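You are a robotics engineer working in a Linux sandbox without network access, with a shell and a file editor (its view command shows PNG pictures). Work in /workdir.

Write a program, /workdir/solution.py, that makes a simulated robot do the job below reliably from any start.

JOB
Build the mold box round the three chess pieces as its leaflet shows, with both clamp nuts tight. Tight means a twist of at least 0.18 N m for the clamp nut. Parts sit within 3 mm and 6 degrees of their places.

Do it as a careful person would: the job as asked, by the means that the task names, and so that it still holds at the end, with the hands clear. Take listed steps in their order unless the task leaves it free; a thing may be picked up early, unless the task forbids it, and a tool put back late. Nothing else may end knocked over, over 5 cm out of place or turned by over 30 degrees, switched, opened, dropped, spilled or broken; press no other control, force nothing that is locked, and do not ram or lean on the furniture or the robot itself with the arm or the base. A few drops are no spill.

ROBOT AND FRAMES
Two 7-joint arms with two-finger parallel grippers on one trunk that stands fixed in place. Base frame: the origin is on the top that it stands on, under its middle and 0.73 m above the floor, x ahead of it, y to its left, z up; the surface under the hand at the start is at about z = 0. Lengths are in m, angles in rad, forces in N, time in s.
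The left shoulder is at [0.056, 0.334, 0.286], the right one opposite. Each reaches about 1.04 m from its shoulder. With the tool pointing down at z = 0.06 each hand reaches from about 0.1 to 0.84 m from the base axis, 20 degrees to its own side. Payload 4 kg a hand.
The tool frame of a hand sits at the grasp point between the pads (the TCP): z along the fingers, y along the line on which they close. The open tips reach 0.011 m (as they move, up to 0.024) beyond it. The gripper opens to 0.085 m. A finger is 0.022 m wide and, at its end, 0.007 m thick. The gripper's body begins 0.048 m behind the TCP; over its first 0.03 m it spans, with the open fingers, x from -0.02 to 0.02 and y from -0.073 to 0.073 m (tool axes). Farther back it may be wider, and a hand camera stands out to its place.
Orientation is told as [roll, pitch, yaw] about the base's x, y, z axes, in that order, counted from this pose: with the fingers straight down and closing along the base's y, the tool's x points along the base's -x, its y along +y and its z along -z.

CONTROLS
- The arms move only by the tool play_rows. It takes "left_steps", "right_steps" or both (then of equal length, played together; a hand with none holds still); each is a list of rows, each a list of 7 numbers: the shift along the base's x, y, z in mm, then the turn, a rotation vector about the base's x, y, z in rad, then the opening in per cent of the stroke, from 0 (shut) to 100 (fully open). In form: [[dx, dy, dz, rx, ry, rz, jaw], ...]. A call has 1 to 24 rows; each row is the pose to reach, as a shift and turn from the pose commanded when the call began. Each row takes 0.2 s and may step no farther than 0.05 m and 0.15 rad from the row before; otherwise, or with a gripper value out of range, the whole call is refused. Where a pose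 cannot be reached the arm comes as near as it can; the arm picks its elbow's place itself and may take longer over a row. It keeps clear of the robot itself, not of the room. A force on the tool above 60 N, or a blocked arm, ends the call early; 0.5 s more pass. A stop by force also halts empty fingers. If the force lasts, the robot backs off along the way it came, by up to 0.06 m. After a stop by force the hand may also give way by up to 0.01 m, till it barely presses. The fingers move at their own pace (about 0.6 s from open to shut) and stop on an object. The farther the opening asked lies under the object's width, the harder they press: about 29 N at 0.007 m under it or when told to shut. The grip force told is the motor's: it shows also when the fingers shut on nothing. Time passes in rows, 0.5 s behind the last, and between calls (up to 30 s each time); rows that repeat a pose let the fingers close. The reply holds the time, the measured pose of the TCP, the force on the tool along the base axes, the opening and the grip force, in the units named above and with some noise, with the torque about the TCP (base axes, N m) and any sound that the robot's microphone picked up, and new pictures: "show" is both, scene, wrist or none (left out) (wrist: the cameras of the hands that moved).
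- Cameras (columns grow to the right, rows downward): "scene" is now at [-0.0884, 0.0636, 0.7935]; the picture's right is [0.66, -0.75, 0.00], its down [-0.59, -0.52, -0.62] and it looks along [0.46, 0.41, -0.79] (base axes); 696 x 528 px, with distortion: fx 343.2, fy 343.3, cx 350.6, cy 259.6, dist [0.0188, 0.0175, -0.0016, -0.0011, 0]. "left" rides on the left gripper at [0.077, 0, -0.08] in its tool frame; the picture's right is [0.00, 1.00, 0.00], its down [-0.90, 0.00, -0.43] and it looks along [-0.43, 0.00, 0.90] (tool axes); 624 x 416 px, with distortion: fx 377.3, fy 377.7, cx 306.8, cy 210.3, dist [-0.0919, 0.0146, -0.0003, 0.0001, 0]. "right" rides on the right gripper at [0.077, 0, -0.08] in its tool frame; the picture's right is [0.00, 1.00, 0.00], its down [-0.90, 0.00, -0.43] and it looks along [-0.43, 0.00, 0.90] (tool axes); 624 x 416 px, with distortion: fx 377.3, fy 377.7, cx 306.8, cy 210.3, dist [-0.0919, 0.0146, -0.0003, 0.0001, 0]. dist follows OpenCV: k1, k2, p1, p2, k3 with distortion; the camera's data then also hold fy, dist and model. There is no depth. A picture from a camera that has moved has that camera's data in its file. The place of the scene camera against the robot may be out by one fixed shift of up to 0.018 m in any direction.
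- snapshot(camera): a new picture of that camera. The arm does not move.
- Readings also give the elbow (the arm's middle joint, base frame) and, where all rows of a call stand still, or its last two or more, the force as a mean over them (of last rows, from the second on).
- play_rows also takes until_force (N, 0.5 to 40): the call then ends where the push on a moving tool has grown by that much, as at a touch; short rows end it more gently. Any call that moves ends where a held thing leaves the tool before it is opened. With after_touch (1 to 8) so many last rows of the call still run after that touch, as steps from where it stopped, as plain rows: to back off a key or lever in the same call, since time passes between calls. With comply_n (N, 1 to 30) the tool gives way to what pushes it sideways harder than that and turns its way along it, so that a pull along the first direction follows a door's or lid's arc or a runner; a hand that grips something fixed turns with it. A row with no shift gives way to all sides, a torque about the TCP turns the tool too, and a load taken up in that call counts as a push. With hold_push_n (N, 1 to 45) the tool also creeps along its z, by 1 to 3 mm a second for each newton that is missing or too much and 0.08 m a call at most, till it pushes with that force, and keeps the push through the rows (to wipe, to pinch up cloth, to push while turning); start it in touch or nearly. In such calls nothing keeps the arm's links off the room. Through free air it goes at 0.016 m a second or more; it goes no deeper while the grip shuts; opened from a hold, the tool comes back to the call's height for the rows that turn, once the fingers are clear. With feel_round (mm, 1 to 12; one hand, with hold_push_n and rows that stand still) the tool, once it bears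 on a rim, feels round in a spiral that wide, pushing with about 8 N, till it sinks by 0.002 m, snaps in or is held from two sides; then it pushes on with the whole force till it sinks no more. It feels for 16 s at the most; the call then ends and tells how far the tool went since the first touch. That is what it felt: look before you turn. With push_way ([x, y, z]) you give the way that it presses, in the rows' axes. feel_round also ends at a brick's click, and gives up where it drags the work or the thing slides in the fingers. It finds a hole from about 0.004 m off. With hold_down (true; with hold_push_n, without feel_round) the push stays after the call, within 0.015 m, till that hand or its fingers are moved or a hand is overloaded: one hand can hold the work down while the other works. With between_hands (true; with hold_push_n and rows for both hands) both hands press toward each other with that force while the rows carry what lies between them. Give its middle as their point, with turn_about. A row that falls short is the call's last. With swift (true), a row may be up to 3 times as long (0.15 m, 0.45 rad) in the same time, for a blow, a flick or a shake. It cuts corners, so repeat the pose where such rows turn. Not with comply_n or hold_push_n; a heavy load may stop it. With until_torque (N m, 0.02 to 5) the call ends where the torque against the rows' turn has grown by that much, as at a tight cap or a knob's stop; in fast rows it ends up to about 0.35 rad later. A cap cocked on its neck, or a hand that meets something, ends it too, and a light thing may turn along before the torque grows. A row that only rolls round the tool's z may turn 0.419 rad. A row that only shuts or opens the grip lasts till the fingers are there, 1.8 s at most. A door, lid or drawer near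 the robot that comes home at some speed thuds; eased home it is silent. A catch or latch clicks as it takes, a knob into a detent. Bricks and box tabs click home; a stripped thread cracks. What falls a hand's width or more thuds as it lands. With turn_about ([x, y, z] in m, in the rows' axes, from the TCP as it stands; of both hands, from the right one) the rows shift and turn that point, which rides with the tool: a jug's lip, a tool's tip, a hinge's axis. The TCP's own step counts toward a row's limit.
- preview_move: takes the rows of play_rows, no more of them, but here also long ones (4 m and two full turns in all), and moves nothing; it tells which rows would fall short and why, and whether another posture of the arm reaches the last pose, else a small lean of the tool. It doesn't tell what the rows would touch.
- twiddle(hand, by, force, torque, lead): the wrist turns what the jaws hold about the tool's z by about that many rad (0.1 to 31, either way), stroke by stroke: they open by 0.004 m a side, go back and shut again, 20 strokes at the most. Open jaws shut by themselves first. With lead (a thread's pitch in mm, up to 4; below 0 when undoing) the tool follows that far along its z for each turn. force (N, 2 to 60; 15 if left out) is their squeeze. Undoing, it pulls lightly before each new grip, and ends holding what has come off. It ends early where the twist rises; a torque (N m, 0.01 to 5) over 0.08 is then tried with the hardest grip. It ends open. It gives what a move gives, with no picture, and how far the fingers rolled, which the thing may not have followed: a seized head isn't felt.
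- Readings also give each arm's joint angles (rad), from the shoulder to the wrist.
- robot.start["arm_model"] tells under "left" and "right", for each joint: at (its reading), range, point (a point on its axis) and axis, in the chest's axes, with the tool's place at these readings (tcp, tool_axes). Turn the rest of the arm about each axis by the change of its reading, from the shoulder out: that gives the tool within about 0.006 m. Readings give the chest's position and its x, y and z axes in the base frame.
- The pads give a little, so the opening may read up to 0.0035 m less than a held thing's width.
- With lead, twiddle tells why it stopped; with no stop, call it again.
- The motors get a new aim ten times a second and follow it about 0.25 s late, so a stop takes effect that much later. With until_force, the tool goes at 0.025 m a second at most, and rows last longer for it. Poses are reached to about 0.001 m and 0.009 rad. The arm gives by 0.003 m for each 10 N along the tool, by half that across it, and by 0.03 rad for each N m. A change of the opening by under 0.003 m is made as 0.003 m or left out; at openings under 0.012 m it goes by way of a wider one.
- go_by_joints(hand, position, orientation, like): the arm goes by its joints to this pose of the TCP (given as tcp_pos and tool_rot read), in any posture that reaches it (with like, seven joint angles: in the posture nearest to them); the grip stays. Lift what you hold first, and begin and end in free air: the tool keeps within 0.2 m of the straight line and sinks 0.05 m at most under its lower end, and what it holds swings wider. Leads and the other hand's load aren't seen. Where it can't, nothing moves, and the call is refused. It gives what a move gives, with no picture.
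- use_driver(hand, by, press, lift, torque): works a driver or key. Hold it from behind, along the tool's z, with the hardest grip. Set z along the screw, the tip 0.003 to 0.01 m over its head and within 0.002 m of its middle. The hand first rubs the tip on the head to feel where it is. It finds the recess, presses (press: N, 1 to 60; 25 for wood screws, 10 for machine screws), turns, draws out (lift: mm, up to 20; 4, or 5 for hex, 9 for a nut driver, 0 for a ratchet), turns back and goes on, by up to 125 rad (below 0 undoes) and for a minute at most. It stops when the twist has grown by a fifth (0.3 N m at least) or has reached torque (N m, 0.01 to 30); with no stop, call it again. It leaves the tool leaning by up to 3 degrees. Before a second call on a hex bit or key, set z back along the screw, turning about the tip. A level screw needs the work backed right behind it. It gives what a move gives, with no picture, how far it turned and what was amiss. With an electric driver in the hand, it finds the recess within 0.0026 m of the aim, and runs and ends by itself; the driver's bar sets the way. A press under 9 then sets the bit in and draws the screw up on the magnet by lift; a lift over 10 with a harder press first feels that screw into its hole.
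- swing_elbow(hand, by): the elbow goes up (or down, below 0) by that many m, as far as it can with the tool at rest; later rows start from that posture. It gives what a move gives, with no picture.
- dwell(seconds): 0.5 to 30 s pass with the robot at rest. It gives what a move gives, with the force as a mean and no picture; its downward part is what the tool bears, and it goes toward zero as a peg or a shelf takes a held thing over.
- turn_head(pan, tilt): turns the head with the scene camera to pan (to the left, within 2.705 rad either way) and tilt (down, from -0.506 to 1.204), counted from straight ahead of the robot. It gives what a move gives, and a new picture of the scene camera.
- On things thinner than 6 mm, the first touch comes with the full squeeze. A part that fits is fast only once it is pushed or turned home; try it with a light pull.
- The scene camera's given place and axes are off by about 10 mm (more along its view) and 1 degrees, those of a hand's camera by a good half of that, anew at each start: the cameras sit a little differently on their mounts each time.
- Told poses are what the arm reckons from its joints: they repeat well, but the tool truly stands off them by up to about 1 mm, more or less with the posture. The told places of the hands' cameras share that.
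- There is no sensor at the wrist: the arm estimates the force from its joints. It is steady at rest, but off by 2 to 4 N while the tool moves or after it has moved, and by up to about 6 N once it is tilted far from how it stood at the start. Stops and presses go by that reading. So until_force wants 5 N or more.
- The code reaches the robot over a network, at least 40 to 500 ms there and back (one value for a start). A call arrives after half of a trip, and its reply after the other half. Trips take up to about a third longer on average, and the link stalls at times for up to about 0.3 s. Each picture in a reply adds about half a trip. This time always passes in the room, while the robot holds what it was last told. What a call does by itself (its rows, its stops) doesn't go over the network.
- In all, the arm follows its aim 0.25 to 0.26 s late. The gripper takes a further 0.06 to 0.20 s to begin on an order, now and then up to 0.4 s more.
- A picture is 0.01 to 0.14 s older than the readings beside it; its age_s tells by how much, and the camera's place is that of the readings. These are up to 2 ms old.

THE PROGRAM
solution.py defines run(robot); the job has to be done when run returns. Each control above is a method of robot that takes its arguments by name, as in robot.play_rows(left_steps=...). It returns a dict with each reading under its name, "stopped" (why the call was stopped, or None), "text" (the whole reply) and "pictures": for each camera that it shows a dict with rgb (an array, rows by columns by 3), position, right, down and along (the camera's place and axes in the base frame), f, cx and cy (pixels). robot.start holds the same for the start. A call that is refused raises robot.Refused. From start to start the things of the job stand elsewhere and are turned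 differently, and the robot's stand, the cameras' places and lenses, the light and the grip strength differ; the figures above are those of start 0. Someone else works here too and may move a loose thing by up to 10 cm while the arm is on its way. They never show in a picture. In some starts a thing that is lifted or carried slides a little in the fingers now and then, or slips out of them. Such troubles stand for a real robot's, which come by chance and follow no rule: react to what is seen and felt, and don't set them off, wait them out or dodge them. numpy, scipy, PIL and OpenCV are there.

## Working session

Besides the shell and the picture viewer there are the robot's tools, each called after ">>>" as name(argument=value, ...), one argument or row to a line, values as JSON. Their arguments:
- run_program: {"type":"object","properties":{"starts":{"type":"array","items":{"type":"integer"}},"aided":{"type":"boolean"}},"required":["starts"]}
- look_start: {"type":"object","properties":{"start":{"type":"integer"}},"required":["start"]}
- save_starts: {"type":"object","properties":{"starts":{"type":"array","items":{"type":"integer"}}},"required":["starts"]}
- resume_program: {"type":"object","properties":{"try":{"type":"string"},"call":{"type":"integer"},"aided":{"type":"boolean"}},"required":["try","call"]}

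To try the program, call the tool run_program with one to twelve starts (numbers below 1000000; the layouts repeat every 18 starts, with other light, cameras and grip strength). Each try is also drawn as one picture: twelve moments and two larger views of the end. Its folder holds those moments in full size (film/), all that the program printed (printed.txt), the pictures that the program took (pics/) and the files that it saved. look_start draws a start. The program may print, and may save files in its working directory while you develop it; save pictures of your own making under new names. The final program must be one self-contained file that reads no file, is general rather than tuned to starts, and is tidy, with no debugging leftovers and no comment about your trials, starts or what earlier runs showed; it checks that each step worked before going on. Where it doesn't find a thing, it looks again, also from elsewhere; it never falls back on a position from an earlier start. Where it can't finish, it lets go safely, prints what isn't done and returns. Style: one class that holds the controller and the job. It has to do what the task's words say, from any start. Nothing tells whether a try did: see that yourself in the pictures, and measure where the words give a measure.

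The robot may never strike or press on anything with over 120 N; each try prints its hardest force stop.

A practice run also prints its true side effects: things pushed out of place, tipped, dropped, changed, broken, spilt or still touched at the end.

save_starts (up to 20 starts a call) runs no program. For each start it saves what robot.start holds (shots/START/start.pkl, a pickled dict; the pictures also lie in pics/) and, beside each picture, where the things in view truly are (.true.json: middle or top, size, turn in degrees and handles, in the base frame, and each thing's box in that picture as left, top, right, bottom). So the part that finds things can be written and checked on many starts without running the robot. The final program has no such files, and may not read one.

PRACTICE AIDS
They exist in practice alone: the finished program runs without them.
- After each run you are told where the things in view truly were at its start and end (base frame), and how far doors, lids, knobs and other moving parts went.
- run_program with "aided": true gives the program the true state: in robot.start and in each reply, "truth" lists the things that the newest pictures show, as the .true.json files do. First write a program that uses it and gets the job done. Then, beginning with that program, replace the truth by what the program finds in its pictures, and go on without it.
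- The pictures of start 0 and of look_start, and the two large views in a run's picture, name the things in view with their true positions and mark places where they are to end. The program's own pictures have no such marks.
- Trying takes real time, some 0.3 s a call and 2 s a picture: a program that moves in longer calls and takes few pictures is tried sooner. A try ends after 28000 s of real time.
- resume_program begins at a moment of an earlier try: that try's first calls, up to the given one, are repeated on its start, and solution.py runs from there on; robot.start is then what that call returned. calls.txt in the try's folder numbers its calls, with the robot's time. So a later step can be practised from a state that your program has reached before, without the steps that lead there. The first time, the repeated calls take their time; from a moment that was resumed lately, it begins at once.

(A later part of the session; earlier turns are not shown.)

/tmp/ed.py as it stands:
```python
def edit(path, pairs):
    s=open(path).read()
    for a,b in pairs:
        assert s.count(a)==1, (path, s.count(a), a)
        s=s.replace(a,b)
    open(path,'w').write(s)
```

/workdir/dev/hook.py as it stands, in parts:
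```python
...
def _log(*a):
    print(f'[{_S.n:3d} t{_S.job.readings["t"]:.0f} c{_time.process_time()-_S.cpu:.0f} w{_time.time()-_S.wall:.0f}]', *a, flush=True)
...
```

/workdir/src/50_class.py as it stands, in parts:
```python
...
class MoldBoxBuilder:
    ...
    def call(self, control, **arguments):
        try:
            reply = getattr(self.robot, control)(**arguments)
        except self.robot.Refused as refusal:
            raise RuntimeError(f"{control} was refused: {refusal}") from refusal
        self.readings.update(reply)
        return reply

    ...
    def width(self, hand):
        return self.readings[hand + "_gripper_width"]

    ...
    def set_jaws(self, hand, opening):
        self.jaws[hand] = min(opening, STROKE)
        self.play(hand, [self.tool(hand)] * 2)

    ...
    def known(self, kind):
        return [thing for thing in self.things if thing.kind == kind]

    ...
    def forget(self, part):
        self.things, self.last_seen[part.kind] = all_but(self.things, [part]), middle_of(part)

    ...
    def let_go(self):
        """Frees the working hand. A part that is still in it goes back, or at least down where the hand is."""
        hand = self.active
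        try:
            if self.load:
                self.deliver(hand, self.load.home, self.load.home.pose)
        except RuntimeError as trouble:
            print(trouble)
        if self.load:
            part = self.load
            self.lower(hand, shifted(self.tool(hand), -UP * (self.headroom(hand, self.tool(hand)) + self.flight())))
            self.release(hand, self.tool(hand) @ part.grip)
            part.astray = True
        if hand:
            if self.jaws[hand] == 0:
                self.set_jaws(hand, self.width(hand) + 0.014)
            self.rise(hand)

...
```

>>> run_program(
  starts=[121,125,126,128,130,95,98,103],
  aided=true,
)

```text
start 121: the program ran to its end; ended at 1865 s after 702 calls; force stops 0; side effects: none; picture: runs/034_start121/film.png
truly, at the start (base frame, m): mold base middle [0.317, 0.357, 0.049], turned -83.0 degrees; resin rook middle [0.279, 0.147, 0.025], turned 0.0 degrees; resin bishop middle [0.216, 0.122, 0.028], turned -22.0 degrees; resin pawn middle [0.227, 0.062, 0.022], turned -154.0 degrees; corner post middle [0.092, 0.434, 0.035], turned -74.0 degrees; corner post middle [0.127, 0.131, 0.035], turned -110.0 degrees; corner post middle [0.342, 0.16, 0.035], turned -158.0 degrees; corner post middle [0.045, 0.243, 0.035], turned -178.0 degrees; long wall middle [0.325, 0.675, 0.035], turned 0.0 degrees; long wall middle [0.325, 0.595, 0.035], turned 0.0 degrees; short wall middle [0.325, 0.635, 0.035], turned 0.0 degrees; short wall middle [0.325, 0.555, 0.035], turned 0.0 degrees; top frame middle [0.18, 0.38, 0.016], turned -90.0 degrees; clamp nut middle [0.183, 0.57, 0.007], turned 106.0 degrees; clamp nut middle [0.174, 0.707, 0.007], turned 125.0 degrees; small thumb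 nut middle [0.271, -0.252, 0.084], turned -90.0 degrees
truly, at the end (base frame, m): mold base middle [0.316, 0.357, 0.049], turned -83.0 degrees; resin rook middle [0.31, 0.396, 0.036], turned 98.0 degrees; resin bishop middle [0.316, 0.356, 0.039], turned -44.0 degrees; resin pawn middle [0.321, 0.318, 0.033], turned 148.0 degrees; corner post middle [0.343, 0.43, 0.043], turned -173.0 degrees; corner post middle [0.289, 0.285, 0.043], turned 8.0 degrees; corner post middle [0.361, 0.295, 0.043], turned 97.0 degrees; corner post middle [0.271, 0.42, 0.043], turned -83.0 degrees; long wall middle [0.353, 0.363, 0.047], turned -83.0 degrees; long wall middle [0.28, 0.353, 0.047], turned -83.0 degrees; short wall middle [0.307, 0.425, 0.047], turned -172.0 degrees; short wall middle [0.324, 0.29, 0.047], turned -172.0 degrees; top frame middle [0.317, 0.356, 0.082], turned 97.0 degrees; clamp nut middle [0.183, 0.57, 0.007], turned 106.0 degrees; brown flat box left front ear middle [0.12, -0.738, 0.002], turned to -0.0 degrees (shut 90.0, open 0.0)
truly, parts that move: brown flat box left front ear turns from 90 (shut) to 0 (open) degrees: -0 at the start, -0 to -0 on the way, -0 at the end
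                                                                                                                                                                                                                                                                                                                                                                                                                                                                                                                                                                                                                                                                                                                                                                                                                                                                                                                                                                                                                                                                                                                                                                                                                                                                                                                                                                                                                                                                                                                                                                                                                                                                                                                                                                                                                                                                                                                                                                                                                                                                                                                                                                                                                                                                                                                                                                                                                                                                                                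                                                                                                end

start 125: the program ran to its end; ended at 1212 s after 465 calls; force stops 0; side effects: none; picture: runs/034_start125/film.png
truly, at the start (base frame, m): mold base middle [0.387, 0.096, 0.049], turned -85.0 degrees; resin rook middle [0.636, -0.073, 0.025], turned -149.0 degrees; resin bishop middle [0.386, -0.108, 0.028], turned -60.0 degrees; resin pawn middle [0.238, -0.059, 0.022], turned 149.0 degrees; corner post middle [0.448, -0.145, 0.035], turned -175.0 degrees; corner post middle [0.316, -0.116, 0.035], turned 77.0 degrees; corner post middle [0.107, -0.025, 0.035], turned 144.0 degrees; corner post middle [0.596, -0.205, 0.035], turned 50.0 degrees; long wall middle [0.375, 0.425, 0.035], turned 0.0 degrees; long wall middle [0.375, 0.345, 0.035], turned 0.0 degrees; short wall middle [0.375, 0.385, 0.035], turned 0.0 degrees; short wall middle [0.375, 0.305, 0.035], turned 0.0 degrees; top frame middle [0.24, 0.11, 0.016], turned -90.0 degrees; clamp nut middle [0.078, 0.121, 0.007], turned -84.0 degrees; clamp nut middle [0.202, 0.437, 0.007], turned -3.0 degrees; leaflet middle [0.596, 0.192, 0.133], turned -92.0 degrees
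truly, at the end (base frame, m): mold base middle [0.387, 0.095, 0.049], turned -85.0 degrees; resin rook middle [0.384, 0.135, 0.036], turned -143.0 degrees; resin bishop middle [0.387, 0.094, 0.039], turned -115.0 degrees; resin pawn middle [0.391, 0.057, 0.033], turned -163.0 degrees; corner post middle [0.358, 0.024, 0.043], turned 5.0 degrees; corner post middle [0.429, 0.031, 0.043], turned -175.0 degrees; corner post middle [0.345, 0.16, 0.043], turned -85.0 degrees; corner post middle [0.417, 0.167, 0.043], turned -175.0 degrees; long wall middle [0.423, 0.099, 0.047], turned -85.0 degrees; long wall middle [0.352, 0.092, 0.047], turned -85.0 degrees; short wall middle [0.382, 0.163, 0.047], turned -174.0 degrees; short wall middle [0.394, 0.028, 0.047], turned 5.0 degrees; top frame middle [0.387, 0.095, 0.082], turned -85.0 degrees; clamp nut middle [0.078, 0.121, 0.007], turned -84.0 degrees; clamp nut middle [0.202, 0.437, 0.007], turned -3.0 degrees; small thumb nut middle [0.278, -0.53, 0.084], turned -90.0 degrees
                                                                                                                                                                                                                                                                                                                                                                                                                                                                                                                                                                                                                                                                                                                                                                                                                                                                                                                                                                                                                                                                                                                                                                                                                                                                                                                                                                                                         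                                                                                                                                                                                                                                                                                                                                                                                                                                                                                                                                                                                                                                                                                                                                                                                                                                                                                                                                                                                                                                                                                                                                                                                       end

start 126: the program ran to its end; ended at 1254 s after 512 calls; force stops 0; side effects: none; picture: runs/034_start126/film.png
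truly, at the start (base frame, m): mold base middle [0.365, 0.438, 0.049], turned -92.0 degrees; resin rook middle [0.317, 0.217, 0.025], turned -173.0 degrees; resin bishop middle [0.204, 0.129, 0.028], turned -50.0 degrees; resin pawn middle [0.454, 0.291, 0.022], turned -94.0 degrees; corner post middle [0.211, 0.559, 0.035], turned 72.0 degrees; corner post middle [0.118, 0.194, 0.035], turned -22.0 degrees; corner post middle [0.568, 0.151, 0.035], turned -161.0 degrees; corner post middle [0.343, 0.267, 0.035], turned 174.0 degrees; long wall middle [0.375, 0.725, 0.035], turned 0.0 degrees; long wall middle [0.375, 0.645, 0.035], turned 0.0 degrees; short wall middle [0.375, 0.685, 0.035], turned 0.0 degrees; short wall middle [0.375, 0.605, 0.035], turned 0.0 degrees; top frame middle [0.224, 0.354, 0.016], turned -85.0 degrees; clamp nut middle [0.348, 0.78, 0.007], turned 126.0 degrees; clamp nut middle [0.137, 0.569, 0.007], turned 85.0 degrees; small thumb nut middle [0.321, -0.202, 0.084], turned -90.0 degrees
truly, at the end (base frame, m): mold base middle [0.365, 0.438, 0.049], turned -92.0 degrees; resin rook middle [0.367, 0.477, 0.036], turned -42.0 degrees; resin bishop middle [0.365, 0.435, 0.039], turned 53.0 degrees; resin pawn middle [0.364, 0.399, 0.033], turned -81.0 degrees; corner post middle [0.398, 0.369, 0.043], turned 88.0 degrees; corner post middle [0.404, 0.505, 0.043], turned 178.0 degrees; corner post middle [0.327, 0.371, 0.043], turned -3.0 degrees; corner post middle [0.332, 0.507, 0.043], turned -91.0 degrees; long wall middle [0.401, 0.437, 0.047], turned -92.0 degrees; long wall middle [0.329, 0.439, 0.047], turned -92.0 degrees; short wall middle [0.368, 0.506, 0.047], turned -2.0 degrees; short wall middle [0.362, 0.37, 0.047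], turned -2.0 degrees; top frame middle [0.365, 0.438, 0.082], turned -92.0 degrees; clamp nut middle [0.137, 0.569, 0.007], turned 85.0 degrees; white insert carton middle [0.005, -0.715, 0.01], turned 4.0 degrees; brown flat box left front ear middle [0.171, -0.688, 0.002], turned to -0.0 degrees (shut 90.0, open 0.0)
truly, parts that move: brown flat box left front ear turns from 90 (shut) to 0 (open) degrees: -0 at the start, -0 to -0 on the way, -0 at the end
                                                                                                                                                                                                                                                                                                                                                                                                                                                                                                                                                                                                                                                                                                                                                                                                                                                                                                                                                                                                                                                                                                                                                                                                                                                                                                                                                                                                                                                                                                                                                                                                                                                                                                                                                                                                                                                                                                                                                                                                         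                                                                                                                                                                                                                                                                                                                                                                                                                                                                                                                                                                                       end

start 128: the program ran to its end; ended at 984 s after 441 calls; force stops 0; side effects: none; picture: runs/034_start128/film.png
truly, at the start (base frame, m): mold base middle [0.386, 0.055, 0.049], turned -85.0 degrees; resin rook middle [0.113, -0.13, 0.025], turned -29.0 degrees; resin bishop middle [0.081, 0.051, 0.028], turned -127.0 degrees; resin pawn middle [0.208, -0.18, 0.022], turned 164.0 degrees; corner post middle [0.414, -0.15, 0.035], turned -19.0 degrees; corner post middle [0.273, -0.048, 0.035], turned 110.0 degrees; corner post middle [0.139, 0.163, 0.035], turned 119.0 degrees; corner post middle [0.592, -0.175, 0.035], turned -37.0 degrees; long wall middle [0.375, 0.425, 0.035], turned 0.0 degrees; long wall middle [0.375, 0.345, 0.035], turned 0.0 degrees; short wall middle [0.375, 0.385, 0.035], turned 0.0 degrees; short wall middle [0.375, 0.305, 0.035], turned 0.0 degrees; top frame middle [0.23, 0.13, 0.016], turned -90.0 degrees; clamp nut middle [0.212, 0.29, 0.007], turned -160.0 degrees; clamp nut middle [0.361, 0.221, 0.007], turned -129.0 degrees; leaflet middle [0.577, 0.104, 0.133], turned -86.0 degrees
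truly, at the end (base frame, m): mold base middle [0.386, 0.055, 0.049], turned -85.0 degrees; resin rook middle [0.383, 0.093, 0.036], turned 51.0 degrees; resin bishop middle [0.387, 0.053, 0.039], turned -135.0 degrees; resin pawn middle [0.39, 0.016, 0.033], turned -175.0 degrees; corner post middle [0.357, -0.016, 0.043], turned 6.0 degrees; corner post middle [0.429, -0.009, 0.043], turned 95.0 degrees; corner post middle [0.416, 0.126, 0.043], turned -175.0 degrees; corner post middle [0.344, 0.12, 0.043], turned -85.0 degrees; long wall middle [0.423, 0.059, 0.047], turned -85.0 degrees; long wall middle [0.351, 0.053, 0.047], turned -85.0 degrees; short wall middle [0.38, 0.123, 0.047], turned -175.0 degrees; short wall middle [0.393, -0.012, 0.047], turned 5.0 degrees; top frame middle [0.387, 0.055, 0.082], turned -85.0 degrees; clamp nut middle [0.212, 0.29, 0.007], turned -160.0 degrees; clamp nut middle [0.361, 0.221, 0.007], turned -129.0 degrees; small thumb nut middle [0.278, -0.53, 0.084], turned -90.0 degrees
                                                                                                                                                                                                                                                                                                                                                                                                                                                                                                                                                                                                                                                                                                                                                                                                                                                                                                                                                                                                                                                                                                                                                                                                                                                                                                                                                                                                          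                                                                                                                                                                                                                                                                                                                                                                                                                                                                                                                                                                                                                                                                                                                                                                                                                                                                                                                                                                                                                                                                                                                                                                                      end

start 130: the program ran to its end; ended at 1787 s after 731 calls; force stops 1, the hardest at 187 N; side effects: none; picture: runs/034_start130/film.png
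truly, at the start (base frame, m): mold base middle [0.322, 0.574, 0.049], turned -78.0 degrees; resin rook middle [0.274, 0.333, 0.025], turned -89.0 degrees; resin bishop middle [0.42, 0.373, 0.028], turned -156.0 degrees; resin pawn middle [0.413, 0.275, 0.022], turned -173.0 degrees; corner post middle [0.129, 0.435, 0.035], turned 177.0 degrees; corner post middle [0.188, 0.348, 0.035], turned 1.0 degrees; corner post middle [0.349, 0.331, 0.035], turned 101.0 degrees; corner post middle [0.357, 0.399, 0.035], turned 46.0 degrees; long wall middle [0.325, 0.875, 0.035], turned 0.0 degrees; long wall middle [0.325, 0.795, 0.035], turned 0.0 degrees; short wall middle [0.325, 0.835, 0.035], turned 0.0 degrees; short wall middle [0.325, 0.755, 0.035], turned 0.0 degrees; top frame middle [0.18, 0.58, 0.016], turned -90.0 degrees; clamp nut middle [0.138, 0.822, 0.007], turned -147.0 degrees; clamp nut middle [0.091, 0.598, 0.007], turned 137.0 degrees; small thumb nut middle [0.271, -0.052, 0.084], turned -90.0 degrees
truly, at the end (base frame, m): mold base middle [0.322, 0.574, 0.049], turned -78.0 degrees; resin rook middle [0.314, 0.612, 0.036], turned -154.0 degrees; resin bishop middle [0.323, 0.572, 0.039], turned -40.0 degrees; resin pawn middle [0.33, 0.536, 0.033], turned -146.0 degrees; corner post middle [0.301, 0.5, 0.043], turned 12.0 degrees; corner post middle [0.272, 0.633, 0.043], turned -78.0 degrees; corner post middle [0.372, 0.514, 0.043], turned -168.0 degrees; corner post middle [0.343, 0.648, 0.043], turned -168.0 degrees; long wall middle [0.287, 0.567, 0.047], turned -78.0 degrees; long wall middle [0.358, 0.581, 0.047], turned -78.0 degrees; short wall middle [0.308, 0.641, 0.047], turned 12.0 degrees; short wall middle [0.337, 0.507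, 0.047], turned 12.0 degrees; top frame middle [0.323, 0.573, 0.082], turned -78.0 degrees; clamp nut middle [0.138, 0.822, 0.007], turned -147.0 degrees; clamp nut middle [0.091, 0.598, 0.007], turned 137.0 degrees; brown flat box inner wall middle [0.063, -0.65, 0.002], turned to -0.0 degrees (shut 90.0, open 0.0)
truly, parts that move: brown flat box inner wall turns from 90 (shut) to 0 (open) degrees: -0 at the start, -0 to -0 on the way, -0 at the end
                                                                                                                                                                                                                                                                                                                                                                                                                                                                                                                                                                                                                                                                                                                                                                                                                                                                                                                                                                                                                                                                                                                                                                                                                                                                                                                                                                                                                                                                                                                                                                                                                                                                                                                                                                                                                                                                                                                                                                                                                 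                                                                                                                                                                                                                                                                                                                                                                                                                                                                                                                                                                               end

start 95: the program ran to its end; ended at 853 s after 372 calls; force stops 0; side effects: none; picture: runs/034_start95/film.png
truly, at the start (base frame, m): mold base middle [0.373, 0.052, 0.049], turned -105.0 degrees; resin rook middle [0.437, -0.29, 0.025], turned 94.0 degrees; resin bishop middle [0.359, -0.188, 0.028], turned -122.0 degrees; resin pawn middle [0.232, -0.243, 0.022], turned -52.0 degrees; corner post middle [0.279, -0.209, 0.035], turned -24.0 degrees; corner post middle [0.259, -0.105, 0.035], turned 97.0 degrees; corner post middle [0.49, -0.201, 0.035], turned -134.0 degrees; corner post middle [0.251, -0.147, 0.035], turned 60.0 degrees; long wall middle [0.375, 0.325, 0.035], turned 0.0 degrees; long wall middle [0.375, 0.245, 0.035], turned 0.0 degrees; short wall middle [0.375, 0.285, 0.035], turned 0.0 degrees; short wall middle [0.375, 0.205, 0.035], turned 0.0 degrees; top frame middle [0.184, 0.054, 0.016], turned -97.0 degrees; clamp nut middle [0.213, 0.243, 0.007], turned 29.0 degrees; clamp nut middle [0.185, 0.327, 0.007], turned 1.0 degrees; leaflet middle [0.582, 0.063, 0.133], turned -94.0 degrees
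truly, at the end (base frame, m): mold base middle [0.373, 0.052, 0.049], turned -105.0 degrees; resin rook middle [0.384, 0.09, 0.036], turned 109.0 degrees; resin bishop middle [0.373, 0.05, 0.039], turned -91.0 degrees; resin pawn middle [0.363, 0.014, 0.033], turned -7.0 degrees; corner post middle [0.356, 0.127, 0.043], turned -104.0 degrees; corner post middle [0.321, -0.004, 0.043], turned -15.0 degrees; corner post middle [0.426, 0.109, 0.043], turned 165.0 degrees; corner post middle [0.391, -0.023, 0.043], turned 75.0 degrees; long wall middle [0.338, 0.061, 0.047], turned -105.0 degrees; long wall middle [0.408, 0.044, 0.047], turned -105.0 degrees; short wall middle [0.391, 0.118, 0.047], turned -15.0 degrees; short wall middle [0.356, -0.014, 0.047], turned -15.0 degrees; top frame middle [0.374, 0.053, 0.082], turned -105.0 degrees; clamp nut middle [0.213, 0.243, 0.007], turned 29.0 degrees; clamp nut middle [0.185, 0.327, 0.007], turned 1.0 degrees; small thumb nut middle [0.279, -0.63, 0.084], turned -90.0 degrees
                                                                                                                                                                                                                                                                                                                                                                                                                                                                                                                                                                                                                                                                                                                                                                                                                                                                                                                                                                                                                                                                                                                                                                                                                                                                                                                                                                                                        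                                                                                                                                                                                                                                                                                                                                                                                                                                                                                                                                                                                                                                                                                                                                                                                                                                                                                                                                                                                                                                                                                                                                                                                        end

start 98: the program ran to its end; ended at 960 s after 421 calls; force stops 0; side effects: none; picture: runs/034_start98/film.png
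truly, at the start (base frame, m): mold base middle [0.388, 0.059, 0.049], turned -70.0 degrees; resin rook middle [0.256, -0.231, 0.025], turned -46.0 degrees; resin bishop middle [0.456, -0.114, 0.028], turned 176.0 degrees; resin pawn middle [0.322, -0.232, 0.022], turned -4.0 degrees; corner post middle [0.298, -0.166, 0.035], turned 30.0 degrees; corner post middle [0.204, -0.192, 0.035], turned 178.0 degrees; corner post middle [0.448, -0.183, 0.035], turned -169.0 degrees; corner post middle [0.394, -0.224, 0.035], turned -18.0 degrees; long wall middle [0.375, 0.325, 0.035], turned 0.0 degrees; long wall middle [0.375, 0.245, 0.035], turned 0.0 degrees; short wall middle [0.375, 0.285, 0.035], turned 0.0 degrees; short wall middle [0.375, 0.205, 0.035], turned 0.0 degrees; top frame middle [0.225, 0.011, 0.016], turned -92.0 degrees; clamp nut middle [0.255, 0.287, 0.007], turned 94.0 degrees; clamp nut middle [0.111, 0.079, 0.007], turned -131.0 degrees; leaflet middle [0.599, 0.051, 0.133], turned -88.0 degrees
truly, at the end (base frame, m): mold base middle [0.388, 0.059, 0.049], turned -70.0 degrees; resin rook middle [0.375, 0.095, 0.036], turned -10.0 degrees; resin bishop middle [0.389, 0.056, 0.039], turned -138.0 degrees; resin pawn middle [0.401, 0.022, 0.033], turned -28.0 degrees; corner post middle [0.377, -0.017, 0.043], turned 20.0 degrees; corner post middle [0.445, 0.007, 0.043], turned 109.0 degrees; corner post middle [0.399, 0.135, 0.043], turned -160.0 degrees; corner post middle [0.331, 0.111, 0.043], turned -70.0 degrees; long wall middle [0.354, 0.047, 0.047], turned -70.0 degrees; long wall middle [0.422, 0.071, 0.047], turned -70.0 degrees; short wall middle [0.411, -0.005, 0.047], turned 19.0 degrees; short wall middle [0.365, 0.123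, 0.047], turned 21.0 degrees; top frame middle [0.388, 0.058, 0.082], turned -70.0 degrees; clamp nut middle [0.255, 0.287, 0.007], turned 94.0 degrees; clamp nut middle [0.111, 0.079, 0.007], turned -131.0 degrees; small thumb nut middle [0.278, -0.63, 0.084], turned -90.0 degrees
                                                                                                                                                                                                                                                                                                                                                                                                                                                                                                                                                                                                                                                                                                                                                                                                                                                                                                                                                                                                                                                                                                                                                                                                                                                                                                                                                                                                                                                                                                                                                                                                                                                                                                                                                                                                                                                                                                                                                                                                                                                                                                                                                                                                    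                                                                                                                                                                                                                                                                                                                                                                                            end

start 103: the program ran to its end; ended at 1084 s after 430 calls; force stops 0; side effects: none; picture: runs/034_start103/film.png
truly, at the start (base frame, m): mold base middle [0.317, 0.357, 0.049], turned -83.0 degrees; resin rook middle [0.279, 0.147, 0.025], turned 0.0 degrees; resin bishop middle [0.216, 0.122, 0.028], turned -22.0 degrees; resin pawn middle [0.227, 0.062, 0.022], turned -154.0 degrees; corner post middle [0.092, 0.434, 0.035], turned -74.0 degrees; corner post middle [0.127, 0.131, 0.035], turned -110.0 degrees; corner post middle [0.342, 0.16, 0.035], turned -158.0 degrees; corner post middle [0.045, 0.243, 0.035], turned -178.0 degrees; long wall middle [0.325, 0.675, 0.035], turned 0.0 degrees; long wall middle [0.325, 0.595, 0.035], turned 0.0 degrees; short wall middle [0.325, 0.635, 0.035], turned 0.0 degrees; short wall middle [0.325, 0.555, 0.035], turned 0.0 degrees; top frame middle [0.18, 0.38, 0.016], turned -90.0 degrees; clamp nut middle [0.183, 0.57, 0.007], turned 106.0 degrees; clamp nut middle [0.174, 0.707, 0.007], turned 125.0 degrees; leaflet middle [0.537, 0.323, 0.133], turned -93.0 degrees
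truly, at the end (base frame, m): mold base middle [0.317, 0.357, 0.049], turned -82.0 degrees; resin rook middle [0.311, 0.396, 0.036], turned 98.0 degrees; resin bishop middle [0.317, 0.356, 0.039], turned 7.0 degrees; resin pawn middle [0.322, 0.319, 0.033], turned 109.0 degrees; corner post middle [0.344, 0.43, 0.043], turned -172.0 degrees; corner post middle [0.29, 0.285, 0.043], turned 7.0 degrees; corner post middle [0.362, 0.295, 0.043], turned 97.0 degrees; corner post middle [0.272, 0.42, 0.043], turned -82.0 degrees; long wall middle [0.353, 0.362, 0.047], turned -82.0 degrees; long wall middle [0.282, 0.353, 0.047], turned -82.0 degrees; short wall middle [0.326, 0.29, 0.047], turned 8.0 degrees; short wall middle [0.308, 0.425, 0.047], turned 8.0 degrees; top frame middle [0.317, 0.357, 0.082], turned 98.0 degrees; clamp nut middle [0.183, 0.57, 0.007], turned 106.0 degrees; brown flat box left front ear middle [0.12, -0.738, 0.002], turned to -0.0 degrees (shut 90.0, open 0.0)
truly, parts that move: brown flat box left front ear turns from 90 (shut) to 0 (open) degrees: -0 at the start, -0 to -0 on the way, -0 at the end
                                                                                                                                                                                                                                                                                                                                                                                                                                                                                                                                                                                                                                                                                                                                                                                                                                                                                                                                                                                                                                                                                                                                                                                                                                                                                            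                                                                                                                                                                                                                                                                                                                                                                                                                                                                                                                                                                                                                                                                                                                                                                                                                                                                                                                                                                                                                                                                                                                                                                                                                                                                                                    end
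```

```bash
cd /workdir; grep -E "TROUBLE|Not done|built and|SOUND|is not in its|GIVE UP|stopped" runs/034_start130/printed.txt | cut -c1-260; for s in 121 125 126 128 95 98 103; do echo == $s; grep -E "TROUBLE|SOUND|is not in its" runs/034_start$s/printed.txt | cut -c1-160; done
```

```text
[ 66 t210 c30 w182]    stopped play_rows stopped in row 11 (left hand): the held thing left the tool; the commanded pose is now the measured one [0.2782, 0.3331, 0.1653] [-0.1, -1.1, -0.6] 0.0
[ 66 t213 c30 w182] TROUBLE RuntimeError('the rook slipped out of the fingers')
[103 t300 c41 w255]    stopped play_rows stopped in row 6 (left hand): the held thing left the tool; the commanded pose is now the measured one [0.3488, 0.3315, 0.097] [0.9, -0.1, -0.3] 0.0
[103 t301 c41 w255] TROUBLE RuntimeError('the rook slipped out of the fingers')
[144 t402 c53 w344]    stopped play_rows stopped in row 8 (left hand): the force on the tool changed by as much as was asked; the commanded pose now lies on the row's line, as far along as the tool got [0.1654, 0.776, 0.0473] [1.1, 1.4, -0.3] 0.0266
[250 t650 c74 w577] GIVE UP post
[250 t650 c74 w578] TROUBLE RuntimeError('the post has shifted in the fingers')
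[254 t664 c74 w594]    stopped play_rows stopped in row 6 (left hand): the force on the tool changed by as much as was asked; the commanded pose now lies on the row's line, as far along as the tool got [0.3896, 0.3992, 0.065] [-0.5, 1.0, 1.6] 0.0202
[276 t718 c79 w641]    stopped play_rows stopped in row 7 (left hand): the force on the tool changed by as much as was asked; the commanded pose now lies on the row's line, as far along as the tool got [0.165, 0.7681, 0.0679] [-1.0, -1.4, -0.5] 0.0202
[367 t939 c107 w878]    stopped play_rows stopped in row 5 (left hand): the force on the tool changed by as much as was asked; the commanded pose now lies on the row's line, as far along as the tool got [0.3001, 0.4991, 0.0777] [0.3, -1.0, 1.4] 0.0202
[382 t971 c111 w905] GIVE UP short wall
[382 t971 c111 w906] TROUBLE RuntimeError('the short wall has shifted in the fingers')
[386 t983 c111 w921]    stopped play_rows stopped in row 7 (left hand): the force on the tool changed by as much as was asked; the commanded pose now lies on the row's line, as far along as the tool got [0.4077, 0.3443, 0.0773] [-0.8, -0.4, 0.9] 0.0047
[454 t1147 c128 w1071]    stopped play_rows stopped in row 1 (left hand): the held thing left the tool; the commanded pose is now the measured one [0.3257, 0.8193, 0.0796] [-0.5, -0.9, 1.3] 0.0
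[454 t1148 c128 w1071] TROUBLE RuntimeError('the short wall slipped out of the fingers')
[455 t1148 c128 w1073]    stopped play_rows stopped in row 2 (left hand): the force on the tool passed its limit at 187 N (the readings are from after the stop); the commanded pose is now the measured one [0.3298, 0.8123, 0.0821] [1.5, -12.8, 4.0] 0.0144
[526 t1302 c141 w1214] TROUBLE RuntimeError('the long wall has shifted in the fingers')
[529 t1309 c142 w1224]    SOUND None  1.002] | heard: thud | stops so far: 1, the hardest at 187 N | stopped in row 5 (left hand): the held thing left the tool; the commanded pose is now the measured one
[529 t1309 c142 w1224]    stopped play_rows stopped in row 5 (left hand): the held thing left the tool; the commanded pose is now the measured one [0.4216, 0.3618, 0.1552] [-0.8, 0.2, 0.7] 0.0
[652 t1601 c161 w1464] TROUBLE RuntimeError('the long wall has shifted in the fingers')
Not done: a nut is not in place; a nut is not in place; the clamp nuts were not felt to be tight
== 121
[118 t352 c73 w343] TROUBLE RuntimeError('the pawn has shifted in the fingers')
[143 t422 c89 w413] TROUBLE RuntimeError('the pawn slipped out of the fingers')
[312 t856 c155 w857] TROUBLE RuntimeError('the post slipped out of the fingers')
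[389 t1058 c176 w1033] TROUBLE RuntimeError('the short wall has shifted in the fingers')
[421 t1148 c186 w1119]    SOUND None .0, 0.0, 1.0]] | head pan, tilt: [0.841, 1.0] | heard: thud | stopped in row 13 (right hand): the held thing left the tool;
[421 t1151 c186 w1119] TROUBLE RuntimeError('the short wall slipped out of the fingers')
[442 t1200 c195 w1162] TROUBLE RuntimeError('the short wall lies the other way round')
a post is not in its seat
== 125
[103 t299 c38 w261] TROUBLE RuntimeError('the pawn is not where it was')
[156 t429 c57 w373] TROUBLE RuntimeError('the post has shifted in the fingers')
[283 t757 c86 w689] TROUBLE RuntimeError('the short wall has shifted in the fingers')
[314 t839 c92 w764] TROUBLE RuntimeError('the short wall has shifted in the fingers')
== 126
[ 66 t205 c36 w193] TROUBLE RuntimeError('the rook has shifted in the fingers')
[240 t605 c95 w599] TROUBLE RuntimeError('the short wall has shifted in the fingers')
[337 t854 c117 w896] TROUBLE RuntimeError('the short wall did not go into its place')
[387 t986 c123 w1075] TROUBLE RuntimeError('the short wall did not go into its place')
== 128
[ 96 t256 c36 w233] TROUBLE RuntimeError('the bishop has shifted in the fingers')
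[261 t607 c63 w568] TROUBLE RuntimeError('the short wall has shifted in the fingers')
== 95
[128 t317 c46 w296] TROUBLE RuntimeError('the post has shifted in the fingers')
[229 t541 c75 w540] TROUBLE RuntimeError('the short wall has shifted in the fingers')
== 98
[ 85 t227 c27 w200] TROUBLE RuntimeError('the bishop has shifted in the fingers')
[215 t498 c54 w484] TROUBLE RuntimeError('the short wall has shifted in the fingers')
== 103
[111 t340 c64 w322] TROUBLE RuntimeError('the bishop has shifted in the fingers')
[264 t724 c136 w738] TROUBLE RuntimeError('the short wall has shifted in the fingers')
```

```bash
cd /workdir; cat dev/lg.sh; dev/lg.sh 034_start130 425 470 260; sed -n 450,460p runs/034_start130/calls.txt | cut -c1-900; grep -c . runs/034_start130/calls.txt; grep -l "passed its limit" runs/*/printed.txt
```

```text
#!/bin/bash
# lg.sh RUN FROM TO [width]
grep -v "travel\|unwind\|forget" /workdir/runs/$1*/printed.txt | awk -F'[][]' -v a=$2 -v b=$3 '{split($2,x," "); if (x[1]>=a && x[1]<=b) print}' | sed -E 's/ t[0-9]+ c[0-9]+ w[0-9]+//; s/stopped play_rows stopped in row ([0-9]+) \((left|right) hand\): the force on the tool changed by as much as was asked; the commanded pose now lies on the row.s line, as far along as the tool got/TOUCH row \1/; s/ +/ /g' | cut -c1-${4:-170}
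[425] picked short wall width 0.0608 grip [-7.6 0.3 16.4] [-90.1 -0. -89.7]
[429] delivered short wall table [209.4 751.4 2.5] [ 90. 0. -120.]
[430] filled [('long wall', array([-293.5, 66.8, 35. ]), 0, [0.004, 0.066]), ('long wall', array([-215.3, 49.9, 35. ]), 0, [0.004, 0.066]), ('short wall', array([-68.7, -0.4, 47. ]), 0, [0.016, 0.078]), ('short wall', array([-219.3, -95.6, 3. ]), 90, [0.0, 0.0
[438] SETTLE short wall [155. 783. 2.7] [90.1 -0.2 60.2] astray err [-0.1 -0.4 -0.5] yaw 0 tilt 90
[438] examined ['short wall'] [0.183 0.767 0.003]
[438] plan short wall [0.155 0.783] 8.23 left lean 50/40 w61 -> rack [0.325 0.835 0.004] tilt 0
[438] plan_step short wall [0.155 0.783] 8.23 left lean 50/40 w61 -> rack [0.325 0.835 0.004] tilt 0
[442] shows short wall True [ 0.7 -0.2 0. ] err [ 0.6 -0.6 -0.5] yaw 0 tilt 90
[442] measure short wall True [155.7 782.8 2.5] [90. 0. 60.2] err [ 0.6 -0.6 -0.5] yaw 0 tilt 90
[442] approached short wall [0.156 0.783] 8.03 left lean 50/40 w61 -> rack [0.325 0.835 0.004] tilt 0
[445] shows short wall True [-0.1 0.2 0. ] err [ 0.4 -0.5 -0.5] yaw -0 tilt 90
[448] picked short wall width 0.0608 grip [-15.2 0. 10.2] [-40.3 -0.1 -90. ]
[450] track rack True [326.2 815.4 0. ] [0. 0. 0.3] 
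[450] grip [-15. -0.3 10.8] [-40.4 0. -90.2] 0.95 412 0.22 w 0.0608 err [ 0.5 0.2 -0.3] yaw 0 tilt 180
[452] track rack True [325.9 815.3 0. ] [0. 0. 0.1] 
[452] grip [-13.5 0.1 9.4] [-40.3 0.1 -90.2] 1.0 141 0.08 w 0.0608 err [ 0.8 -1.7 -0.2] yaw 0 tilt 180
[454] stopped play_rows stopped in row 1 (left hand): the held thing left the tool; the commanded pose is now the measured one [0.3257, 0.8193, 0.0796] [-0.5, -0.9, 1.3] 0.0
[454] TROUBLE RuntimeError('the short wall slipped out of the fingers')
[455] stopped play_rows stopped in row 2 (left hand): the force on the tool passed its limit at 187 N (the readings are from after the stop); the commanded pose is now the measured one [0.3298, 0.8123, 0.0821] [1.5, -12.8, 4.0] 0.0144
[459] track base True [322.1 574.2 0. ] [ 0. 0. -77.9] err [ 0.1 0.2 -0.5] yaw 0 tilt 0
[459] inspected
[470] SETTLE short wall [325.4 841.8 65.9] [172. -0.6 0.6] astray err [-0.3 -0.5 0.3] yaw 1 tilt 173
[470] examined ['short wall'] [0.326 0.839 0.02 ]
[470] sought short wall
[470] plan short wall [0.325 0.842] 4.03 left lean 8/0 w5 -> rack [0.326 0.755 0.004] tilt 0
[470] plan_step short wall [0.325 0.842] 4.03 left lean 8/0 w5 -> rack [0.326 0.755 0.004] tilt 0
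450 1140.5 s snapshot
451 1144.9 s play_rows
452 1145.2 s snapshot
453 1146.7 s play_rows
454 1148.0 s play_rows
455 1149.3 s play_rows
456 1151.5 s play_rows
457 1153.2 s play_rows
458 1156.7 s play_rows
459 1157.0 s snapshot
460 1160.9 s play_rows
731
runs/017_start19/printed.txt
runs/026_start44/printed.txt
runs/030_start98/printed.txt
runs/034_start130/printed.txt
```

```bash
cd /workdir; for r in 017_start19 026_start44 030_start98; do echo == $r; grep -B5 -A1 "passed its limit" runs/$r/printed.txt | cut -c1-330; done; echo; grep -h "held thing left" runs/0[23]*/printed.txt | grep -v SOUND | sed -E 's/stopped play_rows//; s/the held thing left the tool; the commanded pose is now the measured one//' | cut -c1-150; ls runs/034_start130/pics | sed -n 1,3p; ls runs/034_start130/d45*
```

```text
== 017_start19
the left hand found no way
[519 t1714 c97 w1430]    stopped play_rows stopped in row 17 (left hand): the arm was blocked (forearm on something outside); the commanded pose is now the measured one [0.9455, 0.5803, 0.1813] [1.0, 1.0, -0.7] 0.0451
[521 t1729 c97 w1437] unwind left [-0.04  0.2   0.01  1.27 -0.    1.67  0.02]
[522 t1729 c97 w1441]    stopped play_rows stopped in row 17 (left hand): the arm was blocked (forearm on something outside); the commanded pose is now the measured one [0.9456, 0.5813, 0.1835] [2.2, 0.1, -3.6] 0.0451
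[524 t1743 c97 w1447] unwind left [-0.    0.2   0.06  1.27 -0.02  1.67  0.03]
[525 t1743 c97 w1450]    stopped play_rows stopped in row 17 (left hand): the force on the tool passed its limit at 60 N (the readings are from after the stop); the commanded pose is now the measured one [0.9253, 0.5813, 0.1543] [0.5, 0.7, -1.3] 0.0451
[527 t1756 c97 w1456] unwind left [-0.03  0.2   0.02  1.27  0.    1.67  0.01]
--
[1387 t4457 c237 w3455]    stopped play_rows stopped in row 17 (left hand): the arm was blocked (forearm on something outside); the commanded pose is now the measured one [0.9463, 0.5805, 0.1832] [2.2, 1.5, -3.0] 0.0451
[1389 t4471 c237 w3460] unwind left [-0.01  0.2   0.04  1.27 -0.01  1.67  0.02]
the left hand found no way
[1390 t4471 c237 w3464]    stopped play_rows stopped in row 17 (left hand): the arm was blocked (forearm on something outside); the commanded pose is now the measured one [0.9454, 0.5815, 0.1826] [1.9, -1.2, -1.5] 0.0451
[1392 t4486 c237 w3470] unwind left [-0.03  0.2   0.02  1.27 -0.01  1.67  0.02]
[1393 t4486 c238 w3473]    stopped play_rows stopped in row 17 (left hand): the force on the tool passed its limit at 60 N (the readings are from after the stop); the commanded pose is now the measured one [0.9255, 0.5807, 0.1548] [2.8, -1.4, -0.8] 0.0451
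[1395 t4499 c238 w3479] unwind left [-0.03  0.2   0.02  1.27 -0.    1.67  0.02]
== 026_start44
[478 t1244 c1971 w3109] measure post True [333.8  99.6  15.9] [-41.5  -5.   14.6] err [-0.1 -1.9  0.6] yaw 94 tilt 42
[479 t1250 c1973 w3115] unwind right [ 1.56  1.02  0.79  0.55  0.06  2.06 -0.66]
[480 t1250 c1974 w3116] SWING refused left (np.float64(-0.8024132474951453), 0.4)
[484 t1258 c1974 w3121] SWING refused left (np.float64(-0.8024132474951453), 0.4)
[484 t1258 c1974 w3121] unwind left [-0.08 -0.08 -0.06  1.58 -0.01  1.65  0.03]
[485 t1258 c1974 w3125]    stopped play_rows stopped in row 10 (right hand): the force on the tool passed its limit at 71 N (the readings are from after the stop) (hand on the other arm); the commanded pose is now the measured one [0.3542, 0.2698, 0.3297] [-0.2, -2.5, -1.5] 0.0381
[486 t1266 c1974 w3127] TROUBLE RuntimeError('the left arm met something on its way')
the left arm met something on its way
[487 t1266 c1974 w3129]    stopped play_rows stopped in row 4 (right hand): the force on the tool passed its limit at 72 N (the readings are from after the stop) (hand on the other arm); the commanded pose is now the measured one [0.3633, 0.2453, 0.3255] [-0.3, 0.4, -0.4] 0.0388
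the left arm met something on its way
[489 t1268 c1974 w3131]    stopped play_rows stopped in row 4 (right hand): the force on the tool passed its limit at 73 N (the readings are from after the stop) (hand on the other arm); the commanded pose is now the measured one [0.3792, 0.2209, 0.3075] [1.3, 0.4, -1.7] 0.0381
the left arm met something on its way
== 030_start98
[262 t621 c78 w718] travel right [ 0.322 -0.24   0.132] [-0.01 -0.02 -2.79] J [-0.24  0.3  -0.67  2.26  0.28  0.67 -0.29]
[263 t621 c78 w719]   shows short wall True [ 1.8 -0.2 -0. ] err [1.  0.8 0.4] yaw 90 tilt 90
[263 t621 c78 w719] measure short wall True [ 329.1 -237.5    2.8] [-88.8  -0.7 110. ] err [1.  0.8 0.4] yaw 90 tilt 90
[263 t621 c79 w720] approached short wall [ 0.329 -0.238] 3.21 right lean 1/1 w61 CRAMPED -> table [ 0.431 -0.195  0.003] tilt 89
[266 t628 c79 w724]   shows short wall True [-0.1 -0.8 -0. ] err [0.9 0.1 0.2] yaw 90 tilt 90
[268 t630 c79 w727]    stopped play_rows stopped in row 2 (right hand): the force on the tool passed its limit at 60 N (the readings are from after the stop); the commanded pose is now the measured one [0.3236, -0.2404, 0.029] [0.3, 1.7, 6.8] 0.0
[268 t632 c79 w727]   forget short wall [ 0.329 -0.238  0.003]

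[ 18 t45 c7 w56]     stopped in row 2 (left hand):  [0.1741, 0.7197, 0.0337] [-1.0, 0.0, -1.0] 0.0
[215 t505 c48 w547]     stopped in row 6 (left hand):  [0.3749, 0.3838, 0.123] [-0.3, -1.3, -1.9] 0.0
[398 t893 c79 w993]     stopped in row 11 (left hand):  [0.3734, 0.3446, 0.1723] [2.4, -1.5, 0.6] 0.0
[307 t734 c67 w805]     stopped in row 6 (left hand):  [0.3734, 0.3246, 0.128] [-0.3, -1.4, -1.8] 0.0
[107 t256 c28 w272]     stopped in row 6 (left hand):  [0.234, 0.012, 0.1004] [-0.5, -1.0, 0.2] 0.0
[102 t272 c26 w257]     stopped in row 7 (left hand):  [0.3668, -0.1274, 0.1193] [0.3, 0.3, -1.0] 0.0
[ 84 t217 c27 w212]     stopped in row 7 (right hand):  [0.4918, -0.2253, 0.0992] [-0.6, 1.7, -0.5] 0.0
[185 t484 c77 w532]     stopped in row 9 (right hand):  [0.1947, 0.1521, 0.1397] [-1.2, 1.6, 0.4] 0.0
[206 t532 c84 w582]     stopped in row 9 (right hand):  [0.1208, 0.1435, 0.1299] [-1.6, 0.6, 0.5] 0.0
[353 t852 c110 w964]     stopped in row 5 (left hand):  [0.2927, 0.3595, 0.2013] [-0.1, -0.9, 1.5] 0.0
[239 t548 c62 w620]     stopped in row 9 (left hand):  [0.3262, -0.1032, 0.1824] [-1.0, 0.2, -0.2] 0.0
[327 t714 c80 w814]     stopped in row 10 (left hand):  [0.3393, -0.1736, 0.1049] [0.2, -0.2, -0.4] 0.0
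[234 t570 c100 w687]     stopped in row 11 (left hand):  [0.3744, 0.6549, 0.1848] [0.4, 0.3, -1.8] 0.0
[473 t1161 c183 w1270]     stopped in row 4 (left hand):  [0.4894, 0.1901, 0.0317] [0.1, 0.7, 0.7] 0.0204
[557 t1362 c218 w1464]     stopped in row 11 (left hand):  [0.4843, 0.2065, 0.1319] [-0.7, -0.3, -1.2] 0.0008
[871 t2140 c333 w2172]     stopped in row 5 (left hand):  [0.4771, 0.1911, 0.0943] [-0.8, -0.5, 1.9] 0.0188
[935 t2295 c354 w2314]     stopped in row 9 (left hand):  [0.4768, 0.191, 0.1169] [-2.5, -0.5, 0.9] 0.0
[995 t2441 c373 w2442]     stopped in row 2 (left hand):  [0.4782, 0.1889, 0.0285] [-1.8, 0.8, 3.1] 0.0
[1014 t2486 c381 w2482]     stopped in row 1 (left hand):  [0.5169, 0.1645, 0.0286] [-2.7, 1.2, 5.3] 0.0
[124 t352 c50 w388]     stopped in row 5 (left hand):  [0.3856, 0.3626, 0.1566] [0.0, -1.1, 0.4] 0.0
[367 t998 c128 w1008]     stopped in row 6 (left hand):  [0.078, 0.7258, 0.0884] [-2.7, -0.4, 0.6] 0.0
[389 t995 c110 w991]     stopped in row 6 (right hand):  [0.3754, 0.2063, 0.1322] [-1.3, 1.2, 0.2] 0.0
[256 t566 c73 w643]     stopped in row 7 (left hand):  [0.3752, 0.6453, 0.1346] [-1.1, -0.5, -0.6] 0.0
[303 t668 c87 w770]     stopped in row 5 (right hand):  [0.1881, 0.3069, 0.0873] [-1.1, -0.9, 0.4] 0.0
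[353 t783 c99 w902]     stopped in row 8 (left hand):  [0.3492, 0.7796, 0.1136] [0.1, -1.8, -1.4] 0.0
[146 t371 c35 w371]     stopped in row 4 (left hand):  [0.2743, -0.0974, 0.1819] [0.7, -0.1, 1.8] 0.0
[121 t286 c29 w313]     stopped in row 3 (left hand):  [0.3232, -0.1382, 0.183] [-2.3, -0.8, -1.3] 0.0
[113 t321 c55 w351]    stopped go_by_joints stopped (right hand):  [0.225, 0.0328, 0.4187] [-0.2, -1.2, 2.1] 0.0
[275 t705 c52 w712]     stopped in row 11 (left hand):  [0.3547, -0.1729, 0.0882] [1.5, 0.6, -0.7] 0.0
[208 t512 c76 w561]    stopped go_by_joints stopped (right hand):  [0.3573, -0.0621, 0.415] [-0.6, 0.6, -0.9] 0.0
[139 t383 c43 w370]     stopped in row 16 (left hand):  [0.3289, 0.5354, 0.1562] [1.3, 1.1, -0.6] 0.0
[294 t747 c67 w709]     stopped in row 7 (left hand):  [0.2699, -0.095, 0.1813] [-1.0, -0.7, -2.6] 0.0
[319 t802 c70 w749]     stopped in row 11 (left hand):  [0.2626, -0.1108, 0.1815] [0.0, 0.8, 1.1] 0.0
[524 t1288 c108 w1155]     stopped in row 10 (left hand):  [0.3763, 0.3251, 0.1704] [-1.4, -1.9, 0.1] 0.0
[568 t1380 c114 w1220]     stopped in row 6 (left hand):  [0.3758, 0.3178, 0.1253] [0.2, 0.8, -1.7] 0.0
[143 t421 c89 w413]     stopped in row 6 (right hand):  [0.2513, 0.0788, 0.1096] [-1.7, -1.1, 1.8] 0.0
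[312 t854 c155 w857]     stopped in row 6 (right hand):  [0.3017, 0.1211, 0.1345] [-1.3, 1.9, -0.3] 0.0
[421 t1148 c186 w1119]     stopped in row 13 (right hand):  [0.2992, 0.0958, 0.1308] [-2.8, 0.9, 1.0] 0.0328
[ 66 t210 c30 w182]     stopped in row 11 (left hand):  [0.2782, 0.3331, 0.1653] [-0.1, -1.1, -0.6] 0.0
[103 t300 c41 w255]     stopped in row 6 (left hand):  [0.3488, 0.3315, 0.097] [0.9, -0.1, -0.3] 0.0
[454 t1147 c128 w1071]     stopped in row 1 (left hand):  [0.3257, 0.8193, 0.0796] [-0.5, -0.9, 1.3] 0.0
[529 t1309 c142 w1224]     stopped in row 5 (left hand):  [0.4216, 0.3618, 0.1552] [-0.8, 0.2, 0.7] 0.0
000_left.json
000_left.png
000_right.json
runs/034_start130/d450_grip.jpg
runs/034_start130/d452_grip.jpg
```

```bash
cd /workdir; cat > /tmp/e4.py <<'EOF'
exec(open('/workdir/dev/ed.py').read())
edit('/workdir/src/50_class.py',[
('''            if self.jaws[hand] == 0:
                self.set_jaws(hand, self.width(hand) + 0.014)
''','''            # Empty fingers stay shut, so as not to wedge against what has just left them.
            if self.jaws[hand] == 0 and self.width(hand) > 0.002:
                self.set_jaws(hand, self.width(hand) + 0.014)
'''),
])
EOF
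python3 /tmp/e4.py; ls runs/034_start130/state_4[2-6]*; python3 dev/resume.py 034_start130 438; cat >> dev/res.py <<'EOF'
_RESUME = (454, _RESUME[1])
def _after_resume(J):
    J.forget([t for t in J.known("short wall") if t.astray][0]); J.upset = True; J.active = "left"; J.jaws["left"] = 0
    _log("resumed", J.readings["left_ft_force"], J.width("left"))
    J.let_go(); _log("let go", J.readings["text"][-200:]); J.call("snapshot", camera="left"); raise SystemExit
EOF
sed -i 's/; raise SystemExit/; J.run = lambda: None/' dev/res.py; dev/build.sh hook.py res.py; python3 -c "exec(open('solution.py').read())"
```

```text
runs/034_start130/state_430.pkl
runs/034_start130/state_438.pkl
runs/034_start130/state_459.pkl
/workdir/runs/034_start130 350004
```

>>> resume_program(
  try="034_start130",
  call=454,
  aided=true,
)

```text
start 130: the program ran to its end; ended at 1148 s after 2 calls; force stops 2, the hardest at 77 N; side effects: none; picture: runs/035_start130/film.png
truly, at the start (base frame, m): mold base middle [0.322, 0.574, 0.049], turned -78.0 degrees; resin rook middle [0.274, 0.333, 0.025], turned -89.0 degrees; resin bishop middle [0.42, 0.373, 0.028], turned -156.0 degrees; resin pawn middle [0.413, 0.275, 0.022], turned -173.0 degrees; corner post middle [0.129, 0.435, 0.035], turned 177.0 degrees; corner post middle [0.188, 0.348, 0.035], turned 1.0 degrees; corner post middle [0.349, 0.331, 0.035], turned 101.0 degrees; corner post middle [0.357, 0.399, 0.035], turned 46.0 degrees; long wall middle [0.325, 0.875, 0.035], turned 0.0 degrees; long wall middle [0.325, 0.795, 0.035], turned 0.0 degrees; short wall middle [0.325, 0.835, 0.035], turned 0.0 degrees; short wall middle [0.325, 0.755, 0.035], turned 0.0 degrees; top frame middle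 [0.18, 0.58, 0.016], turned -90.0 degrees; clamp nut middle [0.138, 0.822, 0.007], turned -147.0 degrees; clamp nut middle [0.091, 0.598, 0.007], turned 137.0 degrees; small thumb nut middle [0.271, -0.052, 0.084], turned -90.0 degrees
truly, at the end (base frame, m): mold base middle [0.322, 0.574, 0.049], turned -78.0 degrees; resin rook middle [0.348, 0.335, 0.016], turned -78.0 degrees; resin bishop middle [0.224, 0.672, 0.03], turned 73.0 degrees; resin pawn middle [0.33, 0.535, 0.033], turned -145.0 degrees; corner post middle [0.301, 0.5, 0.043], turned 12.0 degrees; corner post middle [0.272, 0.633, 0.043], turned -77.0 degrees; corner post middle [0.385, 0.333, 0.035], turned 0.0 degrees; corner post middle [0.318, 0.38, 0.01], turned -73.0 degrees; long wall middle [0.325, 0.875, 0.035], turned 0.0 degrees; long wall middle [0.325, 0.795, 0.035], turned 0.0 degrees; short wall middle [0.325, 0.838, 0.035], turned 0.0 degrees; short wall middle [0.179, 0.771, 0.003], turned 64.0 degrees; top frame middle [0.18, 0.58, 0.016], turned -90.0 degrees; clamp nut middle [0.138, 0.822, 0.007], turned -147.0 degrees; clamp nut middle [0.091, 0.598, 0.007], turned 137.0 degrees; leaflet middle [0.545, 0.676, 0.133], turned -89.0 degrees
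wall 20:11:17 /workdir/runs/035_start130
[454 t1147 c0 w635]   forget short wall [0.155 0.783 0.003]
[454 t1147 c0 w635] resumed [0.3, -1.7, 0.4] 0.0
[455 t1147 c0 w636]    stopped play_rows stopped in row 1 (left hand): the force on the tool passed its limit at 60 N (the readings are from after the stop); the commanded pose is now the measured one [0.3257, 0.8187, 0.0791] [-0.7, -2.2, 0.1] 0.0
[455 t1148 c0 w636] let go 02]
stops so far: 2, the hardest at 77 N
stopped in row 1 (left hand): the force on the tool passed its limit at 60 N (the readings are from after the stop); the commanded pose is now the measured one
[456 t1148 c0 w637] end
end
```

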